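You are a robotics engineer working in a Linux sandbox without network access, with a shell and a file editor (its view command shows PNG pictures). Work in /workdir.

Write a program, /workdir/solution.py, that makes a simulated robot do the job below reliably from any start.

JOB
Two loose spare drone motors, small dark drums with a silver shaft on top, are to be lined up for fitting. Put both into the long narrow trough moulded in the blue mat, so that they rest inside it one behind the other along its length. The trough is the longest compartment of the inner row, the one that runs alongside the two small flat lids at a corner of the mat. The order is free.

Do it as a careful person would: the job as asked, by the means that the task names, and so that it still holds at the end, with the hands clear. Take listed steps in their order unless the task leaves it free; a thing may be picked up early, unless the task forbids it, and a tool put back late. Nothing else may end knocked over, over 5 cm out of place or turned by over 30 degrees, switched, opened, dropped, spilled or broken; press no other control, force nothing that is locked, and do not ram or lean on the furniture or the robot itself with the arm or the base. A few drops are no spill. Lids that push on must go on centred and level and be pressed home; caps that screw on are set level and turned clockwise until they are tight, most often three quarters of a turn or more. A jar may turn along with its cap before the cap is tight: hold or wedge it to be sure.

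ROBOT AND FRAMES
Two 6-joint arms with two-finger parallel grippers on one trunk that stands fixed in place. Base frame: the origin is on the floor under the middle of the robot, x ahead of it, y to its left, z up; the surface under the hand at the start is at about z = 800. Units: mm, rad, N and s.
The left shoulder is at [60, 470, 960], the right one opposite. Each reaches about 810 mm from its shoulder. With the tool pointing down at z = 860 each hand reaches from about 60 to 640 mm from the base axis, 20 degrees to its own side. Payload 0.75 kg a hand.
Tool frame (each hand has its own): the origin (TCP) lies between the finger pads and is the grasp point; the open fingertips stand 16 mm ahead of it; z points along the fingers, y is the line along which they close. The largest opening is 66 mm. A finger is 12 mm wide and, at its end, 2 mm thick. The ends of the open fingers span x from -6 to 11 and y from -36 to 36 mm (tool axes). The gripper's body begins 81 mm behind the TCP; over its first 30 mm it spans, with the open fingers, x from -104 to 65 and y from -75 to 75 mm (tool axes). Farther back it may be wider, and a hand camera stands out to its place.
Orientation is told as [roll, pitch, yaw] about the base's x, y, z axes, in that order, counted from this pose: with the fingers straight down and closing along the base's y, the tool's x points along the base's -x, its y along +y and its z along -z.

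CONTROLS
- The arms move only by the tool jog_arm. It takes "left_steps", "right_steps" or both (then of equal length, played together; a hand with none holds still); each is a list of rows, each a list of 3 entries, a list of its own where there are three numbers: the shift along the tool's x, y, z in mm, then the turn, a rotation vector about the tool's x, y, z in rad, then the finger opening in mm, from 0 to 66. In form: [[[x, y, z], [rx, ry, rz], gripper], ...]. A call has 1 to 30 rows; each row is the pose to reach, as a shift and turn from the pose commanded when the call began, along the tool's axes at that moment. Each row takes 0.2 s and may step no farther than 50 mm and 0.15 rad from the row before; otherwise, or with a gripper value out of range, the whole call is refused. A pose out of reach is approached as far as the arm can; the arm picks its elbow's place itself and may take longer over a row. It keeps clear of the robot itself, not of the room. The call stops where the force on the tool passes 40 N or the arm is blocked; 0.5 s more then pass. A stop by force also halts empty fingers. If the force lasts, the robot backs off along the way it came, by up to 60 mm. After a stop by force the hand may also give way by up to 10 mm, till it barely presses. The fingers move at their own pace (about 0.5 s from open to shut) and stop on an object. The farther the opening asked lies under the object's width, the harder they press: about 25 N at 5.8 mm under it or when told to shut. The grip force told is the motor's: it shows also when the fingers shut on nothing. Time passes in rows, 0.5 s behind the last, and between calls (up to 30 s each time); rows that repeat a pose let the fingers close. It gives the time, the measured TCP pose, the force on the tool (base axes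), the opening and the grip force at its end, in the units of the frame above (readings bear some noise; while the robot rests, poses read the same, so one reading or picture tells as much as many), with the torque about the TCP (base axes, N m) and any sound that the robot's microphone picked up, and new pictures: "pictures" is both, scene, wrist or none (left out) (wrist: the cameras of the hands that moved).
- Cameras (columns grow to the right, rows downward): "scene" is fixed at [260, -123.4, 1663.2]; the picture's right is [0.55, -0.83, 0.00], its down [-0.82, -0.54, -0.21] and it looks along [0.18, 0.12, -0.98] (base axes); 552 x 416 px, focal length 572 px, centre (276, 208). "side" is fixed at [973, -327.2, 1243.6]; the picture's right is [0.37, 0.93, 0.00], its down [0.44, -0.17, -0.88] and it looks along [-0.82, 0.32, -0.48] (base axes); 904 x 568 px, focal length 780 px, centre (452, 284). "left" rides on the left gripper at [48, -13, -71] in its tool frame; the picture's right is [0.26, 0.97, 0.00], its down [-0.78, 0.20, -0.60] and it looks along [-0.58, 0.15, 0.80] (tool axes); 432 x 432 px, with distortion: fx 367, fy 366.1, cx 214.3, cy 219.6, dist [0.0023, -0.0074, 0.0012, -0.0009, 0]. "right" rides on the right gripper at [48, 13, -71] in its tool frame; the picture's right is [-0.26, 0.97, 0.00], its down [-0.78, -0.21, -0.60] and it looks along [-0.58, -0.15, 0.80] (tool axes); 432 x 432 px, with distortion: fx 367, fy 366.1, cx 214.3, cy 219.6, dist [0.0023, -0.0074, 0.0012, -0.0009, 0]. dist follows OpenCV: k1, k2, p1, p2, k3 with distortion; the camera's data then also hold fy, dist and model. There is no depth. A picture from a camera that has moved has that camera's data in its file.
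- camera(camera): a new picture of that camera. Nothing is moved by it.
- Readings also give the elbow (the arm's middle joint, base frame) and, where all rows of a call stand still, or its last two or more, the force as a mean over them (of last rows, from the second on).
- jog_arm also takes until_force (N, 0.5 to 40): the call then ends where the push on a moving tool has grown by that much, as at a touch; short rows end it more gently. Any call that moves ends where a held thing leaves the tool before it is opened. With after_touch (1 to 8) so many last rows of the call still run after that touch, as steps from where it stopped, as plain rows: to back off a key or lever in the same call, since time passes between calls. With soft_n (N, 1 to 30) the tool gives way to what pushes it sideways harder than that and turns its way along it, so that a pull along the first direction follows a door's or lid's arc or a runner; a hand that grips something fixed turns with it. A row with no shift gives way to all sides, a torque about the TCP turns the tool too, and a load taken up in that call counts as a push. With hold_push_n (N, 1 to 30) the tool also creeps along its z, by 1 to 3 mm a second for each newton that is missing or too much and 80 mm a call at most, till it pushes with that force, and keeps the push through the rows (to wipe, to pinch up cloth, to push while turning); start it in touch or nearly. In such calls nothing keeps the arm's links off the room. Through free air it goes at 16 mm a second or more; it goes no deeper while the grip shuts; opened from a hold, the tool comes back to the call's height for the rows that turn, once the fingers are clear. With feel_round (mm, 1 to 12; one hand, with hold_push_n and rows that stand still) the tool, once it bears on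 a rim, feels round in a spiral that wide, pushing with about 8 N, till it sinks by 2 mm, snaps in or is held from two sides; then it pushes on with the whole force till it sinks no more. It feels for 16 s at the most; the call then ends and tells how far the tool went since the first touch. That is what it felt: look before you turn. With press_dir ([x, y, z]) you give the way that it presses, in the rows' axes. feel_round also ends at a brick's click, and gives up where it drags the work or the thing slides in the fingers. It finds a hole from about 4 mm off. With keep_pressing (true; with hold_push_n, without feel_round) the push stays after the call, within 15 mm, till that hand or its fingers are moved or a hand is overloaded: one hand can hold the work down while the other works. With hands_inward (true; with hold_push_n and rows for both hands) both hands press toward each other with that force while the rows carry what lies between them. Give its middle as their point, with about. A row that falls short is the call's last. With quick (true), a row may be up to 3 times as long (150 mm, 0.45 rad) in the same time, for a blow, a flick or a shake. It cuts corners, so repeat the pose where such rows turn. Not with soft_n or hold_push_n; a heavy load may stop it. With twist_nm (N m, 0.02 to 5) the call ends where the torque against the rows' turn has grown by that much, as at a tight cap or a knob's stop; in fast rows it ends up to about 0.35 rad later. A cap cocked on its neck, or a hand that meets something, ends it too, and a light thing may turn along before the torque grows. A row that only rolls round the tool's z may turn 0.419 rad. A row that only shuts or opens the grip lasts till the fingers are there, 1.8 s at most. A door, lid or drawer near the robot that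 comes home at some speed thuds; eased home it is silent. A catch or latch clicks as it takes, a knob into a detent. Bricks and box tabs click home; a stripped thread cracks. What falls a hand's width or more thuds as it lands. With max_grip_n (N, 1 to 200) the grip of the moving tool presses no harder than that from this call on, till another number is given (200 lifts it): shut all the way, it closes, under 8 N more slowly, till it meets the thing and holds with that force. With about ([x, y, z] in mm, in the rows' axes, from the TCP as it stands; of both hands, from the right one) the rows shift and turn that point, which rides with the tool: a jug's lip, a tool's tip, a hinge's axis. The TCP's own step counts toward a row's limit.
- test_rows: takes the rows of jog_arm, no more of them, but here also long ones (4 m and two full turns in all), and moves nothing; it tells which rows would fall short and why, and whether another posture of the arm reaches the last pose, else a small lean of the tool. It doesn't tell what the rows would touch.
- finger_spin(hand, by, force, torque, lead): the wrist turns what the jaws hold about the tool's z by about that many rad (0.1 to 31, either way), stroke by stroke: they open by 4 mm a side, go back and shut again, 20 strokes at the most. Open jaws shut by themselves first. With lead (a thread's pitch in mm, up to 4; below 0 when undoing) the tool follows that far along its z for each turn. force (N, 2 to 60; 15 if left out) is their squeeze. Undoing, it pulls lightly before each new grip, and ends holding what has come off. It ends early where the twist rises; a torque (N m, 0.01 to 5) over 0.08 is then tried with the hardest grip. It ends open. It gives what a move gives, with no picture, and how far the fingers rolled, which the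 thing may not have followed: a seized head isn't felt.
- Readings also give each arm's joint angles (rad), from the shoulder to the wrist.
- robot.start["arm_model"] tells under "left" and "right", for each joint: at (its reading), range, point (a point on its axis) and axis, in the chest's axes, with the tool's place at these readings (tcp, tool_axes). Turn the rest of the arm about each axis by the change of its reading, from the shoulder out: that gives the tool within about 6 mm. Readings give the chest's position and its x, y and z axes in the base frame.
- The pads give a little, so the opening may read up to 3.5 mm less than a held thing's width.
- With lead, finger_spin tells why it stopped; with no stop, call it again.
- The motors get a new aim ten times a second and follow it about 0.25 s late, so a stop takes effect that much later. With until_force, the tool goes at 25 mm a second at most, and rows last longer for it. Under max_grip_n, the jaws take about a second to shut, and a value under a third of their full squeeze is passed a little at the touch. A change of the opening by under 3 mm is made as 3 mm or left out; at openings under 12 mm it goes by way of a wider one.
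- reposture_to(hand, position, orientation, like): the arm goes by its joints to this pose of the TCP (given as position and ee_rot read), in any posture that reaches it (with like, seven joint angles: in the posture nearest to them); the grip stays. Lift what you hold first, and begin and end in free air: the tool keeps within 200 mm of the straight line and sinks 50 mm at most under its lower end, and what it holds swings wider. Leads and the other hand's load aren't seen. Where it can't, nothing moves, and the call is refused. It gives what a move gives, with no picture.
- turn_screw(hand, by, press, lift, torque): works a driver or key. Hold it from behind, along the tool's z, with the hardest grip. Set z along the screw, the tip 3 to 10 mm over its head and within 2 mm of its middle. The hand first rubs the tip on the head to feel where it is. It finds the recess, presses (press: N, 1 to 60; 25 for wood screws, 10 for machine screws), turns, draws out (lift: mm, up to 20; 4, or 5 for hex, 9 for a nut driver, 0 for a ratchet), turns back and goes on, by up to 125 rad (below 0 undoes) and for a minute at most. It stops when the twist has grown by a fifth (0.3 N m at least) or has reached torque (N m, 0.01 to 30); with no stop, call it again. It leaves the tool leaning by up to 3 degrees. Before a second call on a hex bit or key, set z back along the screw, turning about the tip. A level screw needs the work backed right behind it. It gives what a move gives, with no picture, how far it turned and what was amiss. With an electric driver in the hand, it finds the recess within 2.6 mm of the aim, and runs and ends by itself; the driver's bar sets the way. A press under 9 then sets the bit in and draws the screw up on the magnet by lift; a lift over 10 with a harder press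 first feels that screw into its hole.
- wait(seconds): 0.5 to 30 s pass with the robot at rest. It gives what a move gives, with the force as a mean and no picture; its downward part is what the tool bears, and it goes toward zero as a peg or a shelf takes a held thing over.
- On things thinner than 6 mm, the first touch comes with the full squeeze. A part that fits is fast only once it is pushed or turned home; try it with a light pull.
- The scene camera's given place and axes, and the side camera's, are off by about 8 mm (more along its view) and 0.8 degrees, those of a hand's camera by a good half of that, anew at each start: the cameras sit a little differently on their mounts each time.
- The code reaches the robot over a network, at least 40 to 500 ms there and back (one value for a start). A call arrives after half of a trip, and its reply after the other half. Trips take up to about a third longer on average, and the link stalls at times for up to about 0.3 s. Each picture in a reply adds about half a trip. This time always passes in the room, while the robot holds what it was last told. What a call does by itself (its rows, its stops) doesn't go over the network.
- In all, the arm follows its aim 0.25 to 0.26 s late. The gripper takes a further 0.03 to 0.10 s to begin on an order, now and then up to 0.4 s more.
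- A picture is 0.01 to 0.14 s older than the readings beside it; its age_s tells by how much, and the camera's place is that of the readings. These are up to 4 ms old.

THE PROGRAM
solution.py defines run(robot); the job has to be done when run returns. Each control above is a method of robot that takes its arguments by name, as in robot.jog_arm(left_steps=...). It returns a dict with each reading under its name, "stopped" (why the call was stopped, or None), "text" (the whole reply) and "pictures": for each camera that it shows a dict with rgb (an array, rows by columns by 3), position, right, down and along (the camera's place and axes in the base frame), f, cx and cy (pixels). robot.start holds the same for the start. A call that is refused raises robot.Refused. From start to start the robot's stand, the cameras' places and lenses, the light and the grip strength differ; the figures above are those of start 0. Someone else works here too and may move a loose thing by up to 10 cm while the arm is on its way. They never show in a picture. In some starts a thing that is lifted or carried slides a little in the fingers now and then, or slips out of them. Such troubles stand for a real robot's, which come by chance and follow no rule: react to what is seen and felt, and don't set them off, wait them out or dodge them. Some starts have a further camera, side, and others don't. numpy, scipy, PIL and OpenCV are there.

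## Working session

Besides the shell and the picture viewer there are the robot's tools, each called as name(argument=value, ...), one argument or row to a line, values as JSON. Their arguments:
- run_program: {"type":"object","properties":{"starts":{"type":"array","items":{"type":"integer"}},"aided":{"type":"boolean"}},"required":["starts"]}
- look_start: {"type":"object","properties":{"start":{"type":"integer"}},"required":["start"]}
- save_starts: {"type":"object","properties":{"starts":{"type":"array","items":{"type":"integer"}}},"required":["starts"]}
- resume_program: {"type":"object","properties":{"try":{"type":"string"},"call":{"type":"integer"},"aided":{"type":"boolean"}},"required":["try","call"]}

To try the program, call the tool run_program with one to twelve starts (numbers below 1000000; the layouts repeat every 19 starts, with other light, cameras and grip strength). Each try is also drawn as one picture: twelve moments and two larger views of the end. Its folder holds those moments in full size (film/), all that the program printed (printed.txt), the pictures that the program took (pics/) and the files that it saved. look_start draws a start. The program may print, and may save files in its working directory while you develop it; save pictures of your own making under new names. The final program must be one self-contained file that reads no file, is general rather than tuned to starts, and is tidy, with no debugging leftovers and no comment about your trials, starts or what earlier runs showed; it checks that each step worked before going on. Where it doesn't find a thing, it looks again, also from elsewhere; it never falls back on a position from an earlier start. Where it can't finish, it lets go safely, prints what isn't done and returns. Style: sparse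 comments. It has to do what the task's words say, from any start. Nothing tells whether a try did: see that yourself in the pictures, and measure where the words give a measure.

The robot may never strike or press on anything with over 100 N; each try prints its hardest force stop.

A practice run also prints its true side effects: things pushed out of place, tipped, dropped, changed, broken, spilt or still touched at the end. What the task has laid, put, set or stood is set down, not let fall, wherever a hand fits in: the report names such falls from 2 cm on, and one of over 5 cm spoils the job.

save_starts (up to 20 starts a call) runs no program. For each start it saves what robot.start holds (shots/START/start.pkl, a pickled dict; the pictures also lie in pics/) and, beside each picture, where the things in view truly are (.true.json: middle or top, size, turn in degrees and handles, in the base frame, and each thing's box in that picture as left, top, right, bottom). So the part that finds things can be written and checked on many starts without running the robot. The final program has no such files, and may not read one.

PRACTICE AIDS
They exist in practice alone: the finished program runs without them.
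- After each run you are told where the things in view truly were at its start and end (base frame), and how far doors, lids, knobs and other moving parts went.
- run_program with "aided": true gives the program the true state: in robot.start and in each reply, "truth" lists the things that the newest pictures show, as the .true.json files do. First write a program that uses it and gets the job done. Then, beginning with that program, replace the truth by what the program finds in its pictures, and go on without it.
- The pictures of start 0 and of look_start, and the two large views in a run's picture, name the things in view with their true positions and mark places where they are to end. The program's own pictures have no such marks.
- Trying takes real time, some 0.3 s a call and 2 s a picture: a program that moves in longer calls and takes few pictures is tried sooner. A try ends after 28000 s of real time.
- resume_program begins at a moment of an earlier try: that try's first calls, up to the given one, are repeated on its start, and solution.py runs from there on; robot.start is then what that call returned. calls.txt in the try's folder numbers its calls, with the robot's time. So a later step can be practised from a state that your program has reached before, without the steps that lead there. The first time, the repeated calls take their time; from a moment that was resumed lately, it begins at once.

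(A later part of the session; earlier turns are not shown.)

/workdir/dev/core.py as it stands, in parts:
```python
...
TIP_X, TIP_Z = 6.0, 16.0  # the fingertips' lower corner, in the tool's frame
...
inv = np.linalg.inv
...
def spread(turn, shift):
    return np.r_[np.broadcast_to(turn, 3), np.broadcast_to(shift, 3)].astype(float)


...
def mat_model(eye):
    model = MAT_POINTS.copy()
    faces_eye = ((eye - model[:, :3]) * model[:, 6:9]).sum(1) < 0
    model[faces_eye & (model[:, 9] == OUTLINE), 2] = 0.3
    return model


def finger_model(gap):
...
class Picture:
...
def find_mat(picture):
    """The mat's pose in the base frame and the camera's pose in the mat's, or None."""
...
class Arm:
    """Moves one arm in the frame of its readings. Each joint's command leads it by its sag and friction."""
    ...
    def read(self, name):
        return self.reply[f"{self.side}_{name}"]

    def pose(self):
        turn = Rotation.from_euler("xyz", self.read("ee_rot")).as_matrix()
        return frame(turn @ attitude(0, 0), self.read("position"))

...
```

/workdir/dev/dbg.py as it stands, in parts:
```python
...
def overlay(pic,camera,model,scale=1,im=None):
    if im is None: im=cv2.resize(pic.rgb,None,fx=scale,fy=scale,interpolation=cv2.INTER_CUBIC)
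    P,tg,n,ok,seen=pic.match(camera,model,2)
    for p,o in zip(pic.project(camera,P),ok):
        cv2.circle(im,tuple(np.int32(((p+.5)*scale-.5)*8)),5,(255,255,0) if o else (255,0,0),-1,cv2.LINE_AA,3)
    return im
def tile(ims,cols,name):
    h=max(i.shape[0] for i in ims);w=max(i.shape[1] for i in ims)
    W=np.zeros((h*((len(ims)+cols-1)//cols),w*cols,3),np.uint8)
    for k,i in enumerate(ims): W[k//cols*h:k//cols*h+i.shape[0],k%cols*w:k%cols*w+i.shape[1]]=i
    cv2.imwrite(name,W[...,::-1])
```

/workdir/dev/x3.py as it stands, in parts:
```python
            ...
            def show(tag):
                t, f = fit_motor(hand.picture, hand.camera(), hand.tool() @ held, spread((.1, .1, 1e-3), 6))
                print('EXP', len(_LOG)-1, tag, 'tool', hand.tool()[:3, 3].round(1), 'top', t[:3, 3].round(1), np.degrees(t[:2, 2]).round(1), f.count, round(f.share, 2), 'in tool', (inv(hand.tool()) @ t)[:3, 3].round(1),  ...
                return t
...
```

run_program(
  starts=[10,15,16,19,20,21,22,23,24,25],
)

```text
start 10: the program ran to its end; ended at 92 s after 32 calls; force stops 0; side effects: none; picture: runs/012_start10/film.png
truly, at the start (base frame, mm): spare motor middle [440.0, 10.0, 804.0], turned -90.0 degrees; long mat tray top [537.0, -42.0, 802.0], turned -90.0 degrees; spare motor middle [460.0, -60.0, 804.0], turned -90.0 degrees; silicone work mat middle [448.0, -175.0, 803.0], turned -90.0 degrees; spare motor's bell middle [460.0, -60.0, 813.0], turned to -0.0 degrees (shut 0.0, open 360.0); spare motor's bell middle [440.0, 10.0, 813.0], turned to -0.0 degrees (shut 0.0, open 360.0); inner screw box lid middle [579.0, -64.0, 807.0], turned to -0.0 degrees (shut 0.0, open 150.0); battery pack middle [660.0, -150.0, 824.0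], turned -90.0 degrees; circuit board middle [650.0, -310.0, 806.0], turned -82.0 degrees; outer screw box lid middle [579.0, 11.0, 807.0], turned to -0.0 degrees (shut 0.0, open 150.0); circuit board middle [650.0, -360.0, 806.0], turned -90.0 degrees; black wire of the red pack middle [663.0, -75.0, 817.0]; red wire of the red pack middle [672.0, -75.0, 817.0]; brass insert middle [645.0, -430.0, 822.0], slid to 0.0 (shut 0.0, open 5.0); printed camera mount middle [645.0, -430.0, 812.0], turned -90.0 degrees; plug of the red pack middle [660.0, -23.0, 809.0], turned 0.0 degrees
truly, at the end (base frame, mm): spare motor middle [535.0, -102.0, 804.0], turned -94.0 degrees; long mat tray top [537.0, -42.0, 802.0], turned -90.0 degrees; spare motor middle [538.0, -42.0, 804.0], turned -98.0 degrees; silicone work mat middle [448.0, -175.0, 803.0], turned -90.0 degrees; brass insert middle [645.0, -430.0, 822.0], slid to 0.0 (shut 0.0, open 5.0); printed camera mount middle [645.0, -430.0, 812.0], turned -90.0 degrees; circuit board middle [650.0, -360.0, 806.0], turned -90.0 degrees; spare motor's bell middle [535.0, -102.0, 813.0], turned to 3.6 degrees (shut 0.0, open 360.0); circuit board middle [650.0, -310.0, 806.0], turned -82.0 degrees; throttle stick middle [703.0, 324.0, 861.0], turned to -25.0 degrees (shut -25.0, open 25.0)
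truly, parts that move: spare motor's bell turns from 0 (shut) to 360 (open) degrees: -0 at the start, -0 to -0 on the way, -0 at the end; spare motor's bell turns from 0 (shut) to 360 (open) degrees: -0 at the start, -0 to -0 on the way, 0 at the end; inner screw box lid turns from 0 (shut) to 150 (open) degrees: -0 at the start, -0 to -0 on the way, -0 at the end; outer screw box lid turns from 0 (shut) to 150 (open) degrees: -0 at the start, -0 to -0 on the way, -0 at the end; brass insert slides from 0 (shut) to 5 (open) mm: 0 at the start, 0 to 0 on the way, 0 at the end; throttle stick turns from -25 (shut) to 25 (open) degrees: -25 at the start, -25 to -25 on the way, -25 at the end; spare motor's bell turns from 0 (shut) to 360 (open) degrees: 0.4 at the start, 0.4 to 0.4 on the way, 0.4 at the end; spare motor's bell turns from 0 (shut) to 360 (open) degrees: 0.6 at the start, 0.6 to 0.6 on the way, 0.6 at the end
Both motors rest in the trough.

start 15: the program ran to its end; ended at 81 s after 32 calls; force stops 0; side effects: none; picture: runs/012_start15/film.png
truly, at the start (base frame, mm): spare motor middle [440.0, 10.0, 804.0], turned -90.0 degrees; long mat tray top [537.0, -42.0, 802.0], turned -90.0 degrees; spare motor middle [460.0, -60.0, 804.0], turned -90.0 degrees; silicone work mat middle [448.0, -175.0, 803.0], turned -90.0 degrees; spare motor's bell middle [460.0, -60.0, 813.0], turned to -0.0 degrees (shut 0.0, open 360.0); spare motor's bell middle [440.0, 10.0, 813.0], turned to -0.0 degrees (shut 0.0, open 360.0); inner screw box lid middle [579.0, -64.0, 807.0], turned to -0.0 degrees (shut 0.0, open 150.0); outer screw box lid middle [579.0, 11.0, 807.0], turned to -0.0 degrees (shut 0.0, open 150.0); battery pack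 middle [660.0, -150.0, 824.0], turned -90.0 degrees; black wire of the red pack middle [663.0, -75.0, 817.0]; red wire of the red pack middle [672.0, -75.0, 817.0]; plug of the red pack middle [660.0, -23.0, 809.0], turned 0.0 degrees; circuit board middle [650.0, -310.0, 806.0], turned -82.0 degrees; battery pack middle [665.0, 60.0, 824.0], turned -90.0 degrees; circuit board middle [650.0, -360.0, 806.0], turned -90.0 degrees; battery pack middle [740.0, -120.0, 824.0], turned -90.0 degrees
truly, at the end (base frame, mm): spare motor middle [537.0, -102.0, 804.0], turned -91.0 degrees; long mat tray top [537.0, -42.0, 802.0], turned -90.0 degrees; spare motor middle [537.0, -42.0, 804.0], turned -92.0 degrees; silicone work mat middle [448.0, -175.0, 803.0], turned -90.0 degrees; brass insert middle [645.0, -430.0, 822.0], slid to 0.0 (shut 0.0, open 5.0); printed camera mount middle [645.0, -430.0, 812.0], turned -90.0 degrees; circuit board middle [650.0, -360.0, 806.0], turned -90.0 degrees; circuit board middle [650.0, -310.0, 806.0], turned -82.0 degrees; spare motor's bell middle [537.0, -102.0, 813.0], turned to 1.5 degrees (shut 0.0, open 360.0); nut driver middle [650.0, 479.0, 815.0], turned 175.0 degrees; throttle stick middle [703.0, 324.0, 861.0], turned to -25.0 degrees (shut -25.0, open 25.0)
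truly, parts that move: spare motor's bell turns from 0 (shut) to 360 (open) degrees: -0 at the start, -0 to -0 on the way, -0 at the end; spare motor's bell turns from 0 (shut) to 360 (open) degrees: -0 at the start, -0 to -0 on the way, 0 at the end; inner screw box lid turns from 0 (shut) to 150 (open) degrees: -0 at the start, -0 to -0 on the way, -0 at the end; outer screw box lid turns from 0 (shut) to 150 (open) degrees: -0 at the start, -0 to -0 on the way, -0 at the end; throttle stick turns from -25 (shut) to 25 (open) degrees: -25 at the start, -25 to -25 on the way, -25 at the end; spare motor's bell turns from 0 (shut) to 360 (open) degrees: 0.4 at the start, 0.4 to 0.4 on the way, 0.4 at the end; spare motor's bell turns from 0 (shut) to 360 (open) degrees: 0.4 at the start, 0.4 to 0.4 on the way, 0.4 at the end; spare motor's bell turns from 0 (shut) to 360 (open) degrees: 0.4 at the start, 0.4 to 0.4 on the way, 0.4 at the end
Both motors rest in the trough.

start 16: the program ran to its end; ended at 103 s after 40 calls; force stops 0; side effects: none; picture: runs/012_start16/film.png
truly, at the start (base frame, mm): spare motor middle [440.0, 60.0, 804.0], turned -90.0 degrees; long mat tray top [537.0, 8.0, 802.0], turned -90.0 degrees; spare motor middle [460.0, -10.0, 804.0], turned -90.0 degrees; silicone work mat middle [448.0, -125.0, 803.0], turned -90.0 degrees; spare motor's bell middle [460.0, -10.0, 813.0], turned to -0.0 degrees (shut 0.0, open 360.0); spare motor's bell middle [440.0, 60.0, 813.0], turned to -0.0 degrees (shut 0.0, open 360.0); inner screw box lid middle [579.0, -14.0, 807.0], turned to -0.0 degrees (shut 0.0, open 150.0); outer screw box lid middle [579.0, 61.0, 807.0], turned to -0.0 degrees (shut 0.0, open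 150.0); battery pack middle [660.0, -100.0, 824.0], turned -90.0 degrees; black wire of the red pack middle [663.0, -25.0, 817.0]; red wire of the red pack middle [672.0, -25.0, 817.0]; circuit board middle [650.0, -260.0, 806.0], turned -82.0 degrees; plug of the red pack middle [660.0, 27.0, 809.0], turned 0.0 degrees; battery pack middle [665.0, 110.0, 824.0], turned -90.0 degrees; circuit board middle [650.0, -310.0, 806.0], turned -90.0 degrees; black wire of the yellow pack middle [668.0, 185.0, 817.0]
truly, at the end (base frame, mm): spare motor middle [537.0, 68.0, 804.0], turned -82.0 degrees; long mat tray top [537.0, 8.0, 802.0], turned -90.0 degrees; spare motor middle [537.0, -51.0, 804.0], turned -89.0 degrees; silicone work mat middle [448.0, -125.0, 803.0], turned -90.0 degrees; brass insert middle [645.0, -380.0, 822.0], slid to 0.0 (shut 0.0, open 5.0); printed camera mount middle [645.0, -380.0, 812.0], turned -90.0 degrees; circuit board middle [650.0, -310.0, 806.0], turned -90.0 degrees; circuit board middle [650.0, -260.0, 806.0], turned -82.0 degrees; throttle stick middle [703.0, 374.0, 861.0], turned to -25.0 degrees (shut -25.0, open 25.0); spare motor's bell middle [537.0, 68.0, 813.0], turned to -2.7 degrees (shut 0.0, open 360.0); nut driver middle [650.0, 529.0, 815.0], turned 175.0 degrees; plug of the yellow pack middle [665.0, 237.0, 809.0], turned 0.0 degrees
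truly, parts that move: spare motor's bell turns from 0 (shut) to 360 (open) degrees: -0 at the start, -0 to -0 on the way, -0 at the end; spare motor's bell turns from 0 (shut) to 360 (open) degrees: -0 at the start, -0 to -0 on the way, -0 at the end; inner screw box lid turns from 0 (shut) to 150 (open) degrees: -0 at the start, -0 to -0 on the way, -0 at the end; outer screw box lid turns from 0 (shut) to 150 (open) degrees: -0 at the start, -0 to -0 on the way, -0 at the end; brass insert slides from 0 (shut) to 5 (open) mm: 0 at the start, 0 to 0 on the way, 0 at the end; spare motor's bell turns from 0 (shut) to 360 (open) degrees: -0 at the start, -2.7 to -0 on the way, -2.7 at the end; throttle stick turns from -25 (shut) to 25 (open) degrees: -25 at the start, -25 to -25 on the way, -25 at the end; spare motor's bell turns from 0 (shut) to 360 (open) degrees: -0 at the start, -0.4 to -0 on the way, -0.4 at the end
Trouble: the motor isn't where it was.
EXP [[-75.5, 163.0], [12.5, 115.0]]
Both motors rest in the trough.

start 19: the program ran to its end; ended at 88 s after 32 calls; force stops 0; side effects: none; picture: runs/012_start19/film.png
truly, at the start (base frame, mm): spare motor middle [440.0, -40.0, 804.0], turned -90.0 degrees; long mat tray top [536.0, -92.0, 802.0], turned -90.0 degrees; spare motor middle [460.0, -110.0, 804.0], turned -90.0 degrees; spare motor's bell middle [440.0, -40.0, 813.0], turned to -0.0 degrees (shut 0.0, open 360.0); spare motor's bell middle [460.0, -110.0, 813.0], turned to -0.0 degrees (shut 0.0, open 360.0); outer screw box lid middle [579.0, -39.0, 807.0], turned to -0.0 degrees (shut 0.0, open 150.0); silicone work mat middle [447.0, -225.0, 803.0], turned -90.0 degrees; inner screw box lid middle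 [579.0, -115.0, 807.0], turned to -0.0 degrees (shut 0.0, open 150.0); black wire of the yellow pack middle [668.0, 85.0, 817.0]; plug of the yellow pack middle [665.0, 137.0, 809.0], turned 0.0 degrees; battery pack middle [665.0, 10.0, 824.0], turned -90.0 degrees; red wire of the yellow pack middle [677.0, 85.0, 817.0]; pitch stick middle [714.0, 186.0, 863.0], turned to 0.0 degrees (shut -25.0, open 25.0); plug of the red pack middle [660.0, -73.0, 809.0], turned 0.0 degrees; pitch gimbal middle [714.0, 186.0, 839.0], turned to -0.0 degrees (shut -25.0, open 25.0); throttle stick middle [703.0, 274.0, 861.0], turned to -25.0 degrees (shut -25.0, open 25.0)
truly, at the end (base frame, mm): spare motor middle [540.0, -88.0, 804.0], turned -97.0 degrees; long mat tray top [537.0, -92.0, 802.0], turned -90.0 degrees; spare motor middle [536.0, -151.0, 804.0], turned -87.0 degrees; silicone work mat middle [448.0, -225.0, 803.0], turned -90.0 degrees; spare motor's bell middle [536.0, -151.0, 813.0], turned to -2.9 degrees (shut 0.0, open 360.0); circuit board middle [650.0, -360.0, 806.0], turned -82.0 degrees; brass insert middle [645.0, -480.0, 822.0], slid to 0.0 (shut 0.0, open 5.0); circuit board middle [650.0, -410.0, 806.0], turned -90.0 degrees; nut driver middle [650.0, 429.0, 815.0], turned 175.0 degrees; printed camera mount middle [645.0, -480.0, 812.0], turned -90.0 degrees; spare motor's bell middle [540.0, -88.0, 813.0], turned to 6.7 degrees (shut 0.0, open 360.0); inner screw box lid middle [579.0, -114.0, 807.0], turned to -0.0 degrees (shut 0.0, open 150.0); battery pack middle [660.0, -200.0, 824.0], turned -90.0 degrees; throttle stick middle [703.0, 274.0, 861.0], turned to -25.0 degrees (shut -25.0, open 25.0)
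truly, parts that move: spare motor's bell turns from 0 (shut) to 360 (open) degrees: -0 at the start, -0 to 0.3 on the way, 0.3 at the end; spare motor's bell turns from 0 (shut) to 360 (open) degrees: -0 at the start, -1 to -0 on the way, -1 at the end; outer screw box lid turns from 0 (shut) to 150 (open) degrees: -0 at the start, -0 to -0 on the way, -0 at the end; inner screw box lid turns from 0 (shut) to 150 (open) degrees: -0 at the start, -0 to -0 on the way, -0 at the end; pitch stick turns from -25 (shut) to 25 (open) degrees: 0 at the start, 0 to 0 on the way, 0 at the end; pitch gimbal turns from -25 (shut) to 25 (open) degrees: -0 at the start, -0 to -0 on the way, -0 at the end; throttle stick turns from -25 (shut) to 25 (open) degrees: -25 at the start, -25 to -25 on the way, -25 at the end; spare motor's bell turns from 0 (shut) to 360 (open) degrees: -0.2 at the start, -0.2 to -0.2 on the way, -0.2 at the end
Both motors rest in the trough.

start 20: the program ran to its end; ended at 112 s after 44 calls; force stops 0; side effects: none; picture: runs/012_start20/film.png
truly, at the start (base frame, mm): spare motor middle [440.0, 10.0, 804.0], turned -90.0 degrees; long mat tray top [537.0, -42.0, 802.0], turned -90.0 degrees; spare motor middle [460.0, -60.0, 804.0], turned -90.0 degrees; spare motor's bell middle [460.0, -60.0, 813.0], turned to -0.0 degrees (shut 0.0, open 360.0); silicone work mat middle [448.0, -175.0, 803.0], turned -90.0 degrees; spare motor's bell middle [440.0, 10.0, 813.0], turned to -0.0 degrees (shut 0.0, open 360.0); inner screw box lid middle [579.0, -64.0, 807.0], turned to -0.0 degrees (shut 0.0, open 150.0); outer screw box lid middle [579.0, 11.0, 807.0], turned to -0.0 degrees (shut 0.0, open 150.0); battery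 pack middle [660.0, -150.0, 824.0], turned -90.0 degrees; black wire of the red pack middle [663.0, -75.0, 817.0]; red wire of the red pack middle [672.0, -75.0, 817.0]; battery pack middle [665.0, 60.0, 824.0], turned -90.0 degrees; plug of the red pack middle [660.0, -23.0, 809.0], turned 0.0 degrees; black wire of the yellow pack middle [668.0, 135.0, 817.0]; red wire of the yellow pack middle [677.0, 135.0, 817.0]; plug of the yellow pack middle [665.0, 187.0, 809.0], turned 0.0 degrees
truly, at the end (base frame, mm): spare motor middle [538.0, -100.0, 804.0], turned -91.0 degrees; long mat tray top [537.0, -42.0, 802.0], turned -90.0 degrees; spare motor middle [534.0, -42.0, 804.0], turned -84.0 degrees; silicone work mat middle [448.0, -175.0, 803.0], turned -90.0 degrees; brass insert middle [645.0, -430.0, 822.0], slid to 0.0 (shut 0.0, open 5.0); printed camera mount middle [645.0, -430.0, 812.0], turned -90.0 degrees; circuit board middle [650.0, -360.0, 806.0], turned -90.0 degrees; circuit board middle [650.0, -310.0, 806.0], turned -82.0 degrees; spare motor's bell middle [538.0, -100.0, 813.0], turned to 0.8 degrees (shut 0.0, open 360.0); throttle stick middle [703.0, 324.0, 861.0], turned to -25.0 degrees (shut -25.0, open 25.0)
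truly, parts that move: spare motor's bell turns from 0 (shut) to 360 (open) degrees: -0 at the start, -0 to -0 on the way, 0 at the end; spare motor's bell turns from 0 (shut) to 360 (open) degrees: -0 at the start, -0 to -0 on the way, 0 at the end; inner screw box lid turns from 0 (shut) to 150 (open) degrees: -0 at the start, -0 to -0 on the way, -0 at the end; outer screw box lid turns from 0 (shut) to 150 (open) degrees: -0 at the start, -0 to -0 on the way, -0 at the end; throttle stick turns from -25 (shut) to 25 (open) degrees: -25 at the start, -25 to -25 on the way, -25 at the end; spare motor's bell turns from 0 (shut) to 360 (open) degrees: -1.2 at the start, -1.2 to -1.2 on the way, -1.2 at the end; spare motor's bell turns from 0 (shut) to 360 (open) degrees: -1.2 at the start, -1.2 to -1.2 on the way, -1.2 at the end; spare motor's bell turns from 0 (shut) to 360 (open) degrees: -1.2 at the start, -1.2 to -1.2 on the way, -1.2 at the end
Trouble: the motor has slipped.
Both motors rest in the trough.

start 21: the program ran to its end; ended at 108 s after 40 calls; force stops 0; side effects: none; picture: runs/012_start21/film.png
truly, at the start (base frame, mm): spare motor middle [440.0, 60.0, 804.0], turned -90.0 degrees; long mat tray top [537.0, 8.0, 802.0], turned -90.0 degrees; spare motor middle [460.0, -10.0, 804.0], turned -90.0 degrees; spare motor's bell middle [440.0, 60.0, 813.0], turned to -0.0 degrees (shut 0.0, open 360.0); silicone work mat middle [448.0, -125.0, 803.0], turned -90.0 degrees; spare motor's bell middle [460.0, -10.0, 813.0], turned to -0.0 degrees (shut 0.0, open 360.0); outer screw box lid middle [579.0, 61.0, 807.0], turned to -0.0 degrees (shut 0.0, open 150.0); inner screw box lid middle [579.0, -14.0, 807.0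], turned to -0.0 degrees (shut 0.0, open 150.0); battery pack middle [665.0, 110.0, 824.0], turned -90.0 degrees; black wire of the yellow pack middle [668.0, 185.0, 817.0]; battery pack middle [660.0, -100.0, 824.0], turned -90.0 degrees; red wire of the yellow pack middle [677.0, 185.0, 817.0]; plug of the yellow pack middle [665.0, 237.0, 809.0], turned 0.0 degrees; plug of the red pack middle [660.0, 27.0, 809.0], turned 0.0 degrees; circuit board middle [650.0, -260.0, 806.0], turned -82.0 degrees; black wire of the red pack middle [663.0, -25.0, 817.0]
truly, at the end (base frame, mm): spare motor middle [536.0, 69.0, 804.0], turned -87.0 degrees; long mat tray top [537.0, 8.0, 802.0], turned -90.0 degrees; spare motor middle [537.0, -49.0, 804.0], turned -88.0 degrees; silicone work mat middle [448.0, -125.0, 803.0], turned -90.0 degrees; brass insert middle [645.0, -380.0, 822.0], slid to 0.0 (shut 0.0, open 5.0); printed camera mount middle [645.0, -380.0, 812.0], turned -90.0 degrees; circuit board middle [650.0, -310.0, 806.0], turned -90.0 degrees; circuit board middle [650.0, -260.0, 806.0], turned -82.0 degrees; throttle stick middle [703.0, 374.0, 861.0], turned to -25.0 degrees (shut -25.0, open 25.0); spare motor's bell middle [536.0, 69.0, 813.0], turned to -1.8 degrees (shut 0.0, open 360.0); plug of the yellow pack middle [665.0, 237.0, 809.0], turned 0.0 degrees
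truly, parts that move: spare motor's bell turns from 0 (shut) to 360 (open) degrees: -0 at the start, -0 to -0 on the way, -0 at the end; spare motor's bell turns from 0 (shut) to 360 (open) degrees: -0 at the start, -0 to -0 on the way, -0 at the end; outer screw box lid turns from 0 (shut) to 150 (open) degrees: -0 at the start, -0 to -0 on the way, -0 at the end; inner screw box lid turns from 0 (shut) to 150 (open) degrees: -0 at the start, -0 to -0 on the way, -0 at the end; throttle stick turns from -25 (shut) to 25 (open) degrees: -25 at the start, -25 to -25 on the way, -25 at the end; brass insert slides from 0 (shut) to 5 (open) mm: 0 at the start, 0 to 0 on the way, 0 at the end; spare motor's bell turns from 0 (shut) to 360 (open) degrees: -0 at the start, -0 to -0 on the way, -0 at the end; spare motor's bell turns from 0 (shut) to 360 (open) degrees: 0.4 at the start, 0.4 to 0.4 on the way, 0.4 at the end
Trouble: the motor isn't where it was.
EXP [[-74.5, 168.0], [12.5, 115.0]]
Both motors rest in the trough.

start 22: the program ran to its end; ended at 78 s after 33 calls; force stops 0; side effects: none; picture: runs/012_start22/film.png
truly, at the start (base frame, mm): spare motor middle [440.0, -40.0, 804.0], turned -90.0 degrees; long mat tray top [537.0, -92.0, 802.0], turned -90.0 degrees; spare motor middle [460.0, -110.0, 804.0], turned -90.0 degrees; silicone work mat middle [448.0, -225.0, 803.0], turned -90.0 degrees; spare motor's bell middle [460.0, -110.0, 813.0], turned to -0.0 degrees (shut 0.0, open 360.0); spare motor's bell middle [440.0, -40.0, 813.0], turned to -0.0 degrees (shut 0.0, open 360.0); inner screw box lid middle [579.0, -114.0, 807.0], turned to -0.0 degrees (shut 0.0, open 150.0); outer screw box lid middle [579.0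, -39.0, 807.0], turned to -0.0 degrees (shut 0.0, open 150.0); battery pack middle [660.0, -200.0, 824.0], turned -90.0 degrees; black wire of the red pack middle [663.0, -125.0, 817.0]; red wire of the red pack middle [672.0, -125.0, 817.0]; black wire of the yellow pack middle [668.0, 85.0, 817.0]; plug of the yellow pack middle [665.0, 137.0, 809.0], turned 0.0 degrees; plug of the red pack middle [660.0, -73.0, 809.0], turned 0.0 degrees; battery pack middle [665.0, 10.0, 824.0], turned -90.0 degrees; red wire of the yellow pack middle [677.0, 85.0, 817.0]
truly, at the end (base frame, mm): spare motor middle [539.0, -152.0, 804.0], turned -87.0 degrees; long mat tray top [537.0, -92.0, 802.0], turned -90.0 degrees; spare motor middle [540.0, -91.0, 804.0], turned -90.0 degrees; silicone work mat middle [448.0, -225.0, 803.0], turned -90.0 degrees; spare motor's bell middle [539.0, -152.0, 813.0], turned to -3.1 degrees (shut 0.0, open 360.0); circuit board middle [650.0, -360.0, 806.0], turned -82.0 degrees; circuit board middle [650.0, -410.0, 806.0], turned -90.0 degrees; nut driver middle [650.0, 429.0, 815.0], turned 175.0 degrees; brass insert middle [645.0, -480.0, 822.0], slid to 0.0 (shut 0.0, open 5.0); spare motor's bell middle [540.0, -91.0, 813.0], turned to 0.3 degrees (shut 0.0, open 360.0); printed camera mount middle [645.0, -480.0, 812.0], turned -90.0 degrees; inner screw box lid middle [579.0, -114.0, 807.0], turned to -0.0 degrees (shut 0.0, open 150.0); battery pack middle [660.0, -200.0, 824.0], turned -90.0 degrees; throttle stick middle [703.0, 274.0, 861.0], turned to -25.0 degrees (shut -25.0, open 25.0)
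truly, parts that move: spare motor's bell turns from 0 (shut) to 360 (open) degrees: -0 at the start, -0 to -0 on the way, 0 at the end; spare motor's bell turns from 0 (shut) to 360 (open) degrees: -0 at the start, -0 to -0 on the way, -0 at the end; inner screw box lid turns from 0 (shut) to 150 (open) degrees: -0 at the start, -0 to -0 on the way, -0 at the end; outer screw box lid turns from 0 (shut) to 150 (open) degrees: -0 at the start, -0 to -0 on the way, -0 at the end; throttle stick turns from -25 (shut) to 25 (open) degrees: -25 at the start, -25 to -25 on the way, -25 at the end; spare motor's bell turns from 0 (shut) to 360 (open) degrees: -1 at the start, -1 to -1 on the way, -1 at the end; spare motor's bell turns from 0 (shut) to 360 (open) degrees: -0.9 at the start, -0.9 to -0.9 on the way, -0.9 at the end; spare motor's bell turns from 0 (shut) to 360 (open) degrees: -0.9 at the start, -0.9 to -0.9 on the way, -0.9 at the end
Both motors rest in the trough.

start 23: the program ran to its end; ended at 318 s after 132 calls; force stops 0; side effects: none; picture: runs/012_start23/film.png
truly, at the start (base frame, mm): spare motor middle [440.0, 10.0, 804.0], turned -90.0 degrees; long mat tray top [537.0, -42.0, 802.0], turned -90.0 degrees; spare motor middle [460.0, -60.0, 804.0], turned -90.0 degrees; spare motor's bell middle [440.0, 10.0, 813.0], turned to -0.0 degrees (shut 0.0, open 360.0); spare motor's bell middle [460.0, -60.0, 813.0], turned to -0.0 degrees (shut 0.0, open 360.0); silicone work mat middle [448.0, -175.0, 803.0], turned -90.0 degrees; outer screw box lid middle [579.0, 11.0, 807.0], turned to -0.0 degrees (shut 0.0, open 150.0); inner screw box lid middle [579.0, -64.0, 807.0], turned to -0.0 degrees (shut 0.0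, open 150.0); battery pack middle [665.0, 60.0, 824.0], turned -90.0 degrees; black wire of the yellow pack middle [668.0, 135.0, 817.0]; battery pack middle [660.0, -150.0, 824.0], turned -90.0 degrees; red wire of the yellow pack middle [677.0, 135.0, 817.0]; plug of the red pack middle [660.0, -23.0, 809.0], turned 0.0 degrees; plug of the yellow pack middle [665.0, 187.0, 809.0], turned 0.0 degrees; black wire of the red pack middle [663.0, -75.0, 817.0]; red wire of the red pack middle [672.0, -75.0, 817.0]
truly, at the end (base frame, mm): spare motor middle [534.0, 16.0, 804.0], turned -90.0 degrees; long mat tray top [537.0, -42.0, 802.0], turned -90.0 degrees; spare motor middle [536.0, -99.0, 804.0], turned -90.0 degrees; silicone work mat middle [448.0, -175.0, 803.0], turned -90.0 degrees; brass insert middle [645.0, -430.0, 822.0], slid to 0.0 (shut 0.0, open 5.0); printed camera mount middle [645.0, -430.0, 812.0], turned -90.0 degrees; circuit board middle [650.0, -360.0, 806.0], turned -90.0 degrees; circuit board middle [650.0, -310.0, 806.0], turned -82.0 degrees; spare motor's bell middle [536.0, -99.0, 813.0], turned to 0.3 degrees (shut 0.0, open 360.0); nut driver middle [650.0, 479.0, 815.0], turned 175.0 degrees; throttle stick middle [703.0, 324.0, 861.0], turned to -25.0 degrees (shut -25.0, open 25.0)
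truly, parts that move: spare motor's bell turns from 0 (shut) to 360 (open) degrees: -0 at the start, -0 to -0 on the way, -0 at the end; spare motor's bell turns from 0 (shut) to 360 (open) degrees: -0 at the start, -0 to -0 on the way, -0 at the end; outer screw box lid turns from 0 (shut) to 150 (open) degrees: -0 at the start, -0 to -0 on the way, -0 at the end; inner screw box lid turns from 0 (shut) to 150 (open) degrees: -0 at the start, -0 to -0 on the way, -0 at the end; throttle stick turns from -25 (shut) to 25 (open) degrees: -25 at the start, -25 to -25 on the way, -25 at the end; brass insert slides from 0 (shut) to 5 (open) mm: 0 at the start, 0 to 0 on the way, 0 at the end; spare motor's bell turns from 0 (shut) to 360 (open) degrees: 0.1 at the start, 0.1 to 0.1 on the way, 0.1 at the end; spare motor's bell turns from 0 (shut) to 360 (open) degrees: 0.1 at the start, 0.1 to 0.1 on the way, 0.1 at the end
Trouble: the right hand can't make out the mat.
Trouble: the right hand can't make out the mat.
Trouble: the right hand can't make out the mat.
Trouble: the right hand can't make out the mat.
Trouble: the right hand can't make out the mat.
Trouble: the right hand can't make out the mat.
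Trouble: the right hand can't make out the mat.
Trouble: the right hand can't make out the mat.
Trouble: the right hand can't make out the mat.
Trouble: the right hand can't make out the mat.
Trouble: the right hand can't make out the mat.
Trouble: the right hand can't make out the mat.
Trouble: the right hand can't make out the mat.
Trouble: the right hand can't make out the mat.
Both motors rest in the trough.

start 24: the program ran to its end; ended at 91 s after 34 calls; force stops 0; side effects: none; picture: runs/012_start24/film.png
truly, at the start (base frame, mm): spare motor middle [440.0, 60.0, 804.0], turned -90.0 degrees; long mat tray top [537.0, 8.0, 802.0], turned -90.0 degrees; spare motor middle [460.0, -10.0, 804.0], turned -90.0 degrees; spare motor's bell middle [440.0, 60.0, 813.0], turned to -0.0 degrees (shut 0.0, open 360.0); silicone work mat middle [447.0, -125.0, 803.0], turned -90.0 degrees; spare motor's bell middle [460.0, -10.0, 813.0], turned to -0.0 degrees (shut 0.0, open 360.0); outer screw box lid middle [579.0, 61.0, 807.0], turned to -0.0 degrees (shut 0.0, open 150.0); inner screw box lid middle [579.0, -15.0, 807.0], turned to -0.0 degrees (shut 0.0, open 150.0); battery pack middle [665.0, 110.0, 824.0], turned -90.0 degrees; black wire of the yellow pack middle [668.0, 185.0, 817.0]; plug of the yellow pack middle [665.0, 237.0, 809.0], turned 0.0 degrees; red wire of the yellow pack middle [677.0, 185.0, 817.0]; plug of the red pack middle [660.0, 27.0, 809.0], turned 0.0 degrees; pitch stick middle [714.0, 286.0, 863.0], turned to 0.0 degrees (shut -25.0, open 25.0); battery pack middle [660.0, -100.0, 824.0], turned -90.0 degrees; black wire of the red pack middle [663.0, -25.0, 817.0]
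truly, at the end (base frame, mm): spare motor middle [539.0, 67.0, 804.0], turned -90.0 degrees; long mat tray top [537.0, 8.0, 802.0], turned -90.0 degrees; spare motor middle [537.0, -49.0, 804.0], turned -91.0 degrees; silicone work mat middle [448.0, -125.0, 803.0], turned -90.0 degrees; brass insert middle [645.0, -380.0, 822.0], slid to 0.0 (shut 0.0, open 5.0); printed camera mount middle [645.0, -380.0, 812.0], turned -90.0 degrees; circuit board middle [650.0, -310.0, 806.0], turned -90.0 degrees; circuit board middle [650.0, -260.0, 806.0], turned -82.0 degrees; spare motor's bell middle [539.0, 67.0, 813.0], turned to -0.7 degrees (shut 0.0, open 360.0); plug of the yellow pack middle [665.0, 237.0, 809.0], turned 0.0 degrees
truly, parts that move: spare motor's bell turns from 0 (shut) to 360 (open) degrees: -0 at the start, -0 to -0 on the way, 0 at the end; spare motor's bell turns from 0 (shut) to 360 (open) degrees: -0 at the start, -0 to -0 on the way, 0 at the end; outer screw box lid turns from 0 (shut) to 150 (open) degrees: -0 at the start, -0 to -0 on the way, -0 at the end; inner screw box lid turns from 0 (shut) to 150 (open) degrees: -0 at the start, -0 to -0 on the way, -0 at the end; pitch stick turns from -25 (shut) to 25 (open) degrees: 0 at the start, 0 to 0 on the way, 0 at the end; throttle stick turns from -25 (shut) to 25 (open) degrees: -25 at the start, -25 to -25 on the way, -25 at the end; brass insert slides from 0 (shut) to 5 (open) mm: 0 at the start, 0 to 0 on the way, 0 at the end; spare motor's bell turns from 0 (shut) to 360 (open) degrees: -0.7 at the start, -0.7 to -0.7 on the way, -0.7 at the end
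Both motors rest in the trough.

start 25: the program ran to its end; ended at 154 s after 56 calls; force stops 0; side effects: none; picture: runs/012_start25/film.png
truly, at the start (base frame, mm): spare motor middle [440.0, -40.0, 804.0], turned -90.0 degrees; long mat tray top [536.0, -92.0, 802.0], turned -90.0 degrees; spare motor middle [460.0, -110.0, 804.0], turned -90.0 degrees; spare motor's bell middle [440.0, -40.0, 813.0], turned to -0.0 degrees (shut 0.0, open 360.0); spare motor's bell middle [460.0, -110.0, 813.0], turned to -0.0 degrees (shut 0.0, open 360.0); silicone work mat middle [447.0, -225.0, 803.0], turned -90.0 degrees; outer screw box lid middle [579.0, -39.0, 807.0], turned to -0.0 degrees (shut 0.0, open 150.0); inner screw box lid middle [579.0, -115.0, 807.0], turned to -0.0 degrees (shut 0.0, open 150.0); battery pack middle [665.0, 10.0, 824.0], turned -90.0 degrees; black wire of the yellow pack middle [668.0, 85.0, 817.0]; plug of the yellow pack middle [665.0, 137.0, 809.0], turned 0.0 degrees; red wire of the yellow pack middle [677.0, 85.0, 817.0]; plug of the red pack middle [660.0, -73.0, 809.0], turned 0.0 degrees; pitch stick middle [714.0, 186.0, 863.0], turned to 0.0 degrees (shut -25.0, open 25.0); black wire of the red pack middle [663.0, -125.0, 817.0]; pitch gimbal middle [714.0, 186.0, 839.0], turned to -0.0 degrees (shut -25.0, open 25.0)
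truly, at the end (base frame, mm): spare motor middle [537.0, -86.0, 804.0], turned -102.0 degrees; long mat tray top [537.0, -92.0, 802.0], turned -90.0 degrees; spare motor middle [538.0, -150.0, 804.0], turned -77.0 degrees; silicone work mat middle [448.0, -225.0, 803.0], turned -90.0 degrees; spare motor's bell middle [538.0, -150.0, 813.0], turned to -22.6 degrees (shut 0.0, open 360.0); circuit board middle [650.0, -360.0, 806.0], turned -82.0 degrees; brass insert middle [645.0, -480.0, 822.0], slid to 0.0 (shut 0.0, open 5.0); circuit board middle [650.0, -410.0, 806.0], turned -90.0 degrees; printed camera mount middle [645.0, -480.0, 812.0], turned -90.0 degrees; spare motor's bell middle [537.0, -86.0, 813.0], turned to -1.5 degrees (shut 0.0, open 360.0); inner screw box lid middle [579.0, -114.0, 807.0], turned to -0.0 degrees (shut 0.0, open 150.0); battery pack middle [660.0, -200.0, 824.0], turned -90.0 degrees; throttle stick middle [703.0, 274.0, 861.0], turned to -25.0 degrees (shut -25.0, open 25.0)
truly, parts that move: spare motor's bell turns from 0 (shut) to 360 (open) degrees: -0 at the start, -0 to -0 on the way, 0 at the end; spare motor's bell turns from 0 (shut) to 360 (open) degrees: -0 at the start, -0 to -0 on the way, 0 at the end; outer screw box lid turns from 0 (shut) to 150 (open) degrees: -0 at the start, -0 to -0 on the way, -0 at the end; inner screw box lid turns from 0 (shut) to 150 (open) degrees: -0 at the start, -0 to -0 on the way, -0 at the end; pitch stick turns from -25 (shut) to 25 (open) degrees: 0 at the start, 0 to 0 on the way, 0 at the end; pitch gimbal turns from -25 (shut) to 25 (open) degrees: -0 at the start, -0 to -0 on the way, -0 at the end; throttle stick turns from -25 (shut) to 25 (open) degrees: -25 at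 the start, -25 to -25 on the way, -25 at the end; spare motor's bell turns from 0 (shut) to 360 (open) degrees: 0.5 at the start, 0.5 to 0.5 on the way, 0.5 at the end
Trouble: the right arm was stopped: stopped in row 10 (right hand): th
EXP [[12.5, 116.0], [48.5, 139.0]]
Trouble: the right arm was stopped: stopped in row 4 (right hand): the
Both motors rest in the trough.
```

```bash
cd /workdir && cut -c1-170 runs/012_start23/trace.txt | head -24; cat > dev/t23.py <<'EOF'
import sys; sys.path.insert(0,'dev')
from core import *; from dbg import *
class R: pass
LOG,LOOKS=pickle.load(open('runs/012_start23/log.pkl','rb'))
r=R(); r.start=LOG[0][2]; arm=Arm(r,'right'); ims=[]
mat=find_mat(Picture(LOG[3][2]['pictures']['scene']))[0]; print(mat)
for c in range(4,10):
    arm.reply=LOG[c][2]; pic=Picture(arm.reply['pictures']['right'])
    guess=inv(arm.pose())@pic.told; m=finger_model(arm.read('finger_gap'))
    fit=pic.fit(guess,m,(0,0,TIP_Z),spread(0.007,7))
    print(c,'fingers',fit.count,round(fit.share,2),(fit.points[:,1]>0).sum(),(fit.points[:,1]<0).sum(),(fit.camera-guess)[:3,3])
    im=overlay(pic,fit.camera,m)
    tool=inv(mat)@arm.pose(); g=tool@fit.camera
    f2=pic.fit(g,mat_model(g[:3,3]),tool[:3,3],spread(0.05,11)); print('   mat',f2.count,round(f2.share,2))
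    ims.append(overlay(pic,f2.camera,mat_model(g[:3,3]),im=im))
tile(ims,3,'/tmp/show.png')
EOF
python3 dev/t23.py
```

```text
   #1 t3.1 left by [-41.7 277.9   0.4] miss [-0.9  1.2  6.2] F [12.0, -6.9, 4.6] gap 65.9 0.1
   #2 t5.9 right by [ -29.4 -240.   -13.9] miss [-1.2 -0.9  5.7] F [11.2, 5.7, 6.6] gap 65.9 0.1
loose [Motor(foot=array([ 13.5, 117. ,   2. ]), seated=False), Motor(foot=array([ -5.5, 186. ,   2. ]), seated=False)]
   #4 t11.4 right by [ 97.9 280.4 -75.7] miss [-2.  -0.1  0.2] F [-10.6, -15.3, -3.6] gap 45.9 0.2
      look False offset [0. 0. 0.] twist [0. 0. 0.] tool [-52.   84.9 150.2] sag [0, -13, 3, 0, -5, 0]
   #5 t13.0 right by [  7.3  40.  -15.2] miss [-1.1 -0.5 -0.8] F [-11.7, -17.4, -4.5] gap 45.9 0.1
      look False offset [0. 0. 0.] twist [0. 0. 0.] tool [-46.1 124.4 134.2] sag [0, -13, 3, 0, -5, 0]
   #6 t14.8 right by [-24.4 -74.3  15.8] miss [-0.4  1.   6.1] F [11.0, 15.7, 2.2] gap 45.9 0.0
      look False offset [0. 0. 0.] twist [0. 0. 0.] tool [-70.4  51.  156.1] sag [0, -13, 3, 0, -5, 0]
   #7 t16.8 right by [ 11.1 108.9 -36.1] miss [-1.1 -0.5 -2. ] F [-10.6, -20.1, -3.3] gap 45.9 0.0
      look False offset [0. 0. 0.] twist [0. 0. 0.] tool [-61.1 159.5 118. ] sag [0, -13, 3, 0, -5, 0]
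   #8 t19.1 right by [  30.2 -139.6   12. ] miss [0.1 0.5 5.2] F [12.9, 12.7, -0.2] gap 45.9 0.2
      look False offset [0. 0. 0.] twist [0. 0. 0.] tool [-29.9  20.5 135.2] sag [0, -13, 3, 0, -5, 0]
   #9 t21.3 right by [-99.5 100.1  34.8] miss [-1.1 -0.8 -1.5] F [-7.1, -15.6, -4.9] gap 45.9 0.0
      look False offset [0. 0. 0.] twist [0. 0. 0.] tool [-131.1  119.2  168.5] sag [0, -13, 3, 0, -5, 0]
Trouble: the right hand can't make out the mat.
   #10 t25.2 right by [ -15.8 -314.2   51.5] miss [-1.4 -0.8  4.8] F [10.6, 5.5, 2.5] gap 45.9 0.0
   #11 t29.0 left by [  88.1 -386.7 -106.2] miss [-1.5  0.2 -2.3] F [-14.1, 24.8, -4.3] gap 45.9 0.3
      look True offset [-2.9 -3.7 -2.6] twist [ 0.9 -2.3 -2.8] tool [-64.4 156.5 115.1] sag [0, -13, 3, 0, -5, 0]
plan left [ -6. 186.   2.] [ 89.25 194.     2.  ] [ 31. -12. -12.] 46.0
   #12 t32.1 left by [ 10.9  39.7 -19.2] miss [-1.2 -1.6  2.9] F [13.0, -20.3, -1.5] gap 45.9 0.1
      look True offset [-3.7 -5.  -2.6] twist [ 1.7 -1.9 -2.7] tool [-55.7 193.3  98.8] sag [-1, -9, 1, 0, -1, 0]
pick 90 [ -4.8 186.    0.7] [0.2 0.6] [ 0.3  5.7 94.4] -78.0
   #13 t34.6 left by [ 26.8  -2.4 -45.3] miss [ 0.6  2.7 -1.9] F [-10.8, 15.5, 2.7] gap 45.9 0.1
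[[   1.     0.     0.   446.2]
 [  -0.     1.    -0.  -175.8]
 [  -0.     0.     1.   800. ]
 [   0.     0.     0.     1. ]]
4 fingers 35 0.36 0 35 [-10.1   0.7  -3.1]
   mat 431 1.0
5 fingers 33 0.38 0 33 [-7.9  0.4 -2.9]
   mat 422 0.99
6 fingers 44 0.61 13 31 [-8.3  0.3 -3.5]
   mat 434 1.0
7 fingers 20 0.26 0 20 [-12.7  -2.3  -4.5]
   mat 382 0.98
8 fingers 37 0.63 28 9 [-13.9  -6.4  12.6]
   mat 460 1.0
9 fingers 34 0.38 0 34 [-7.8  0.5 -3.5]
   mat 385 0.97
```

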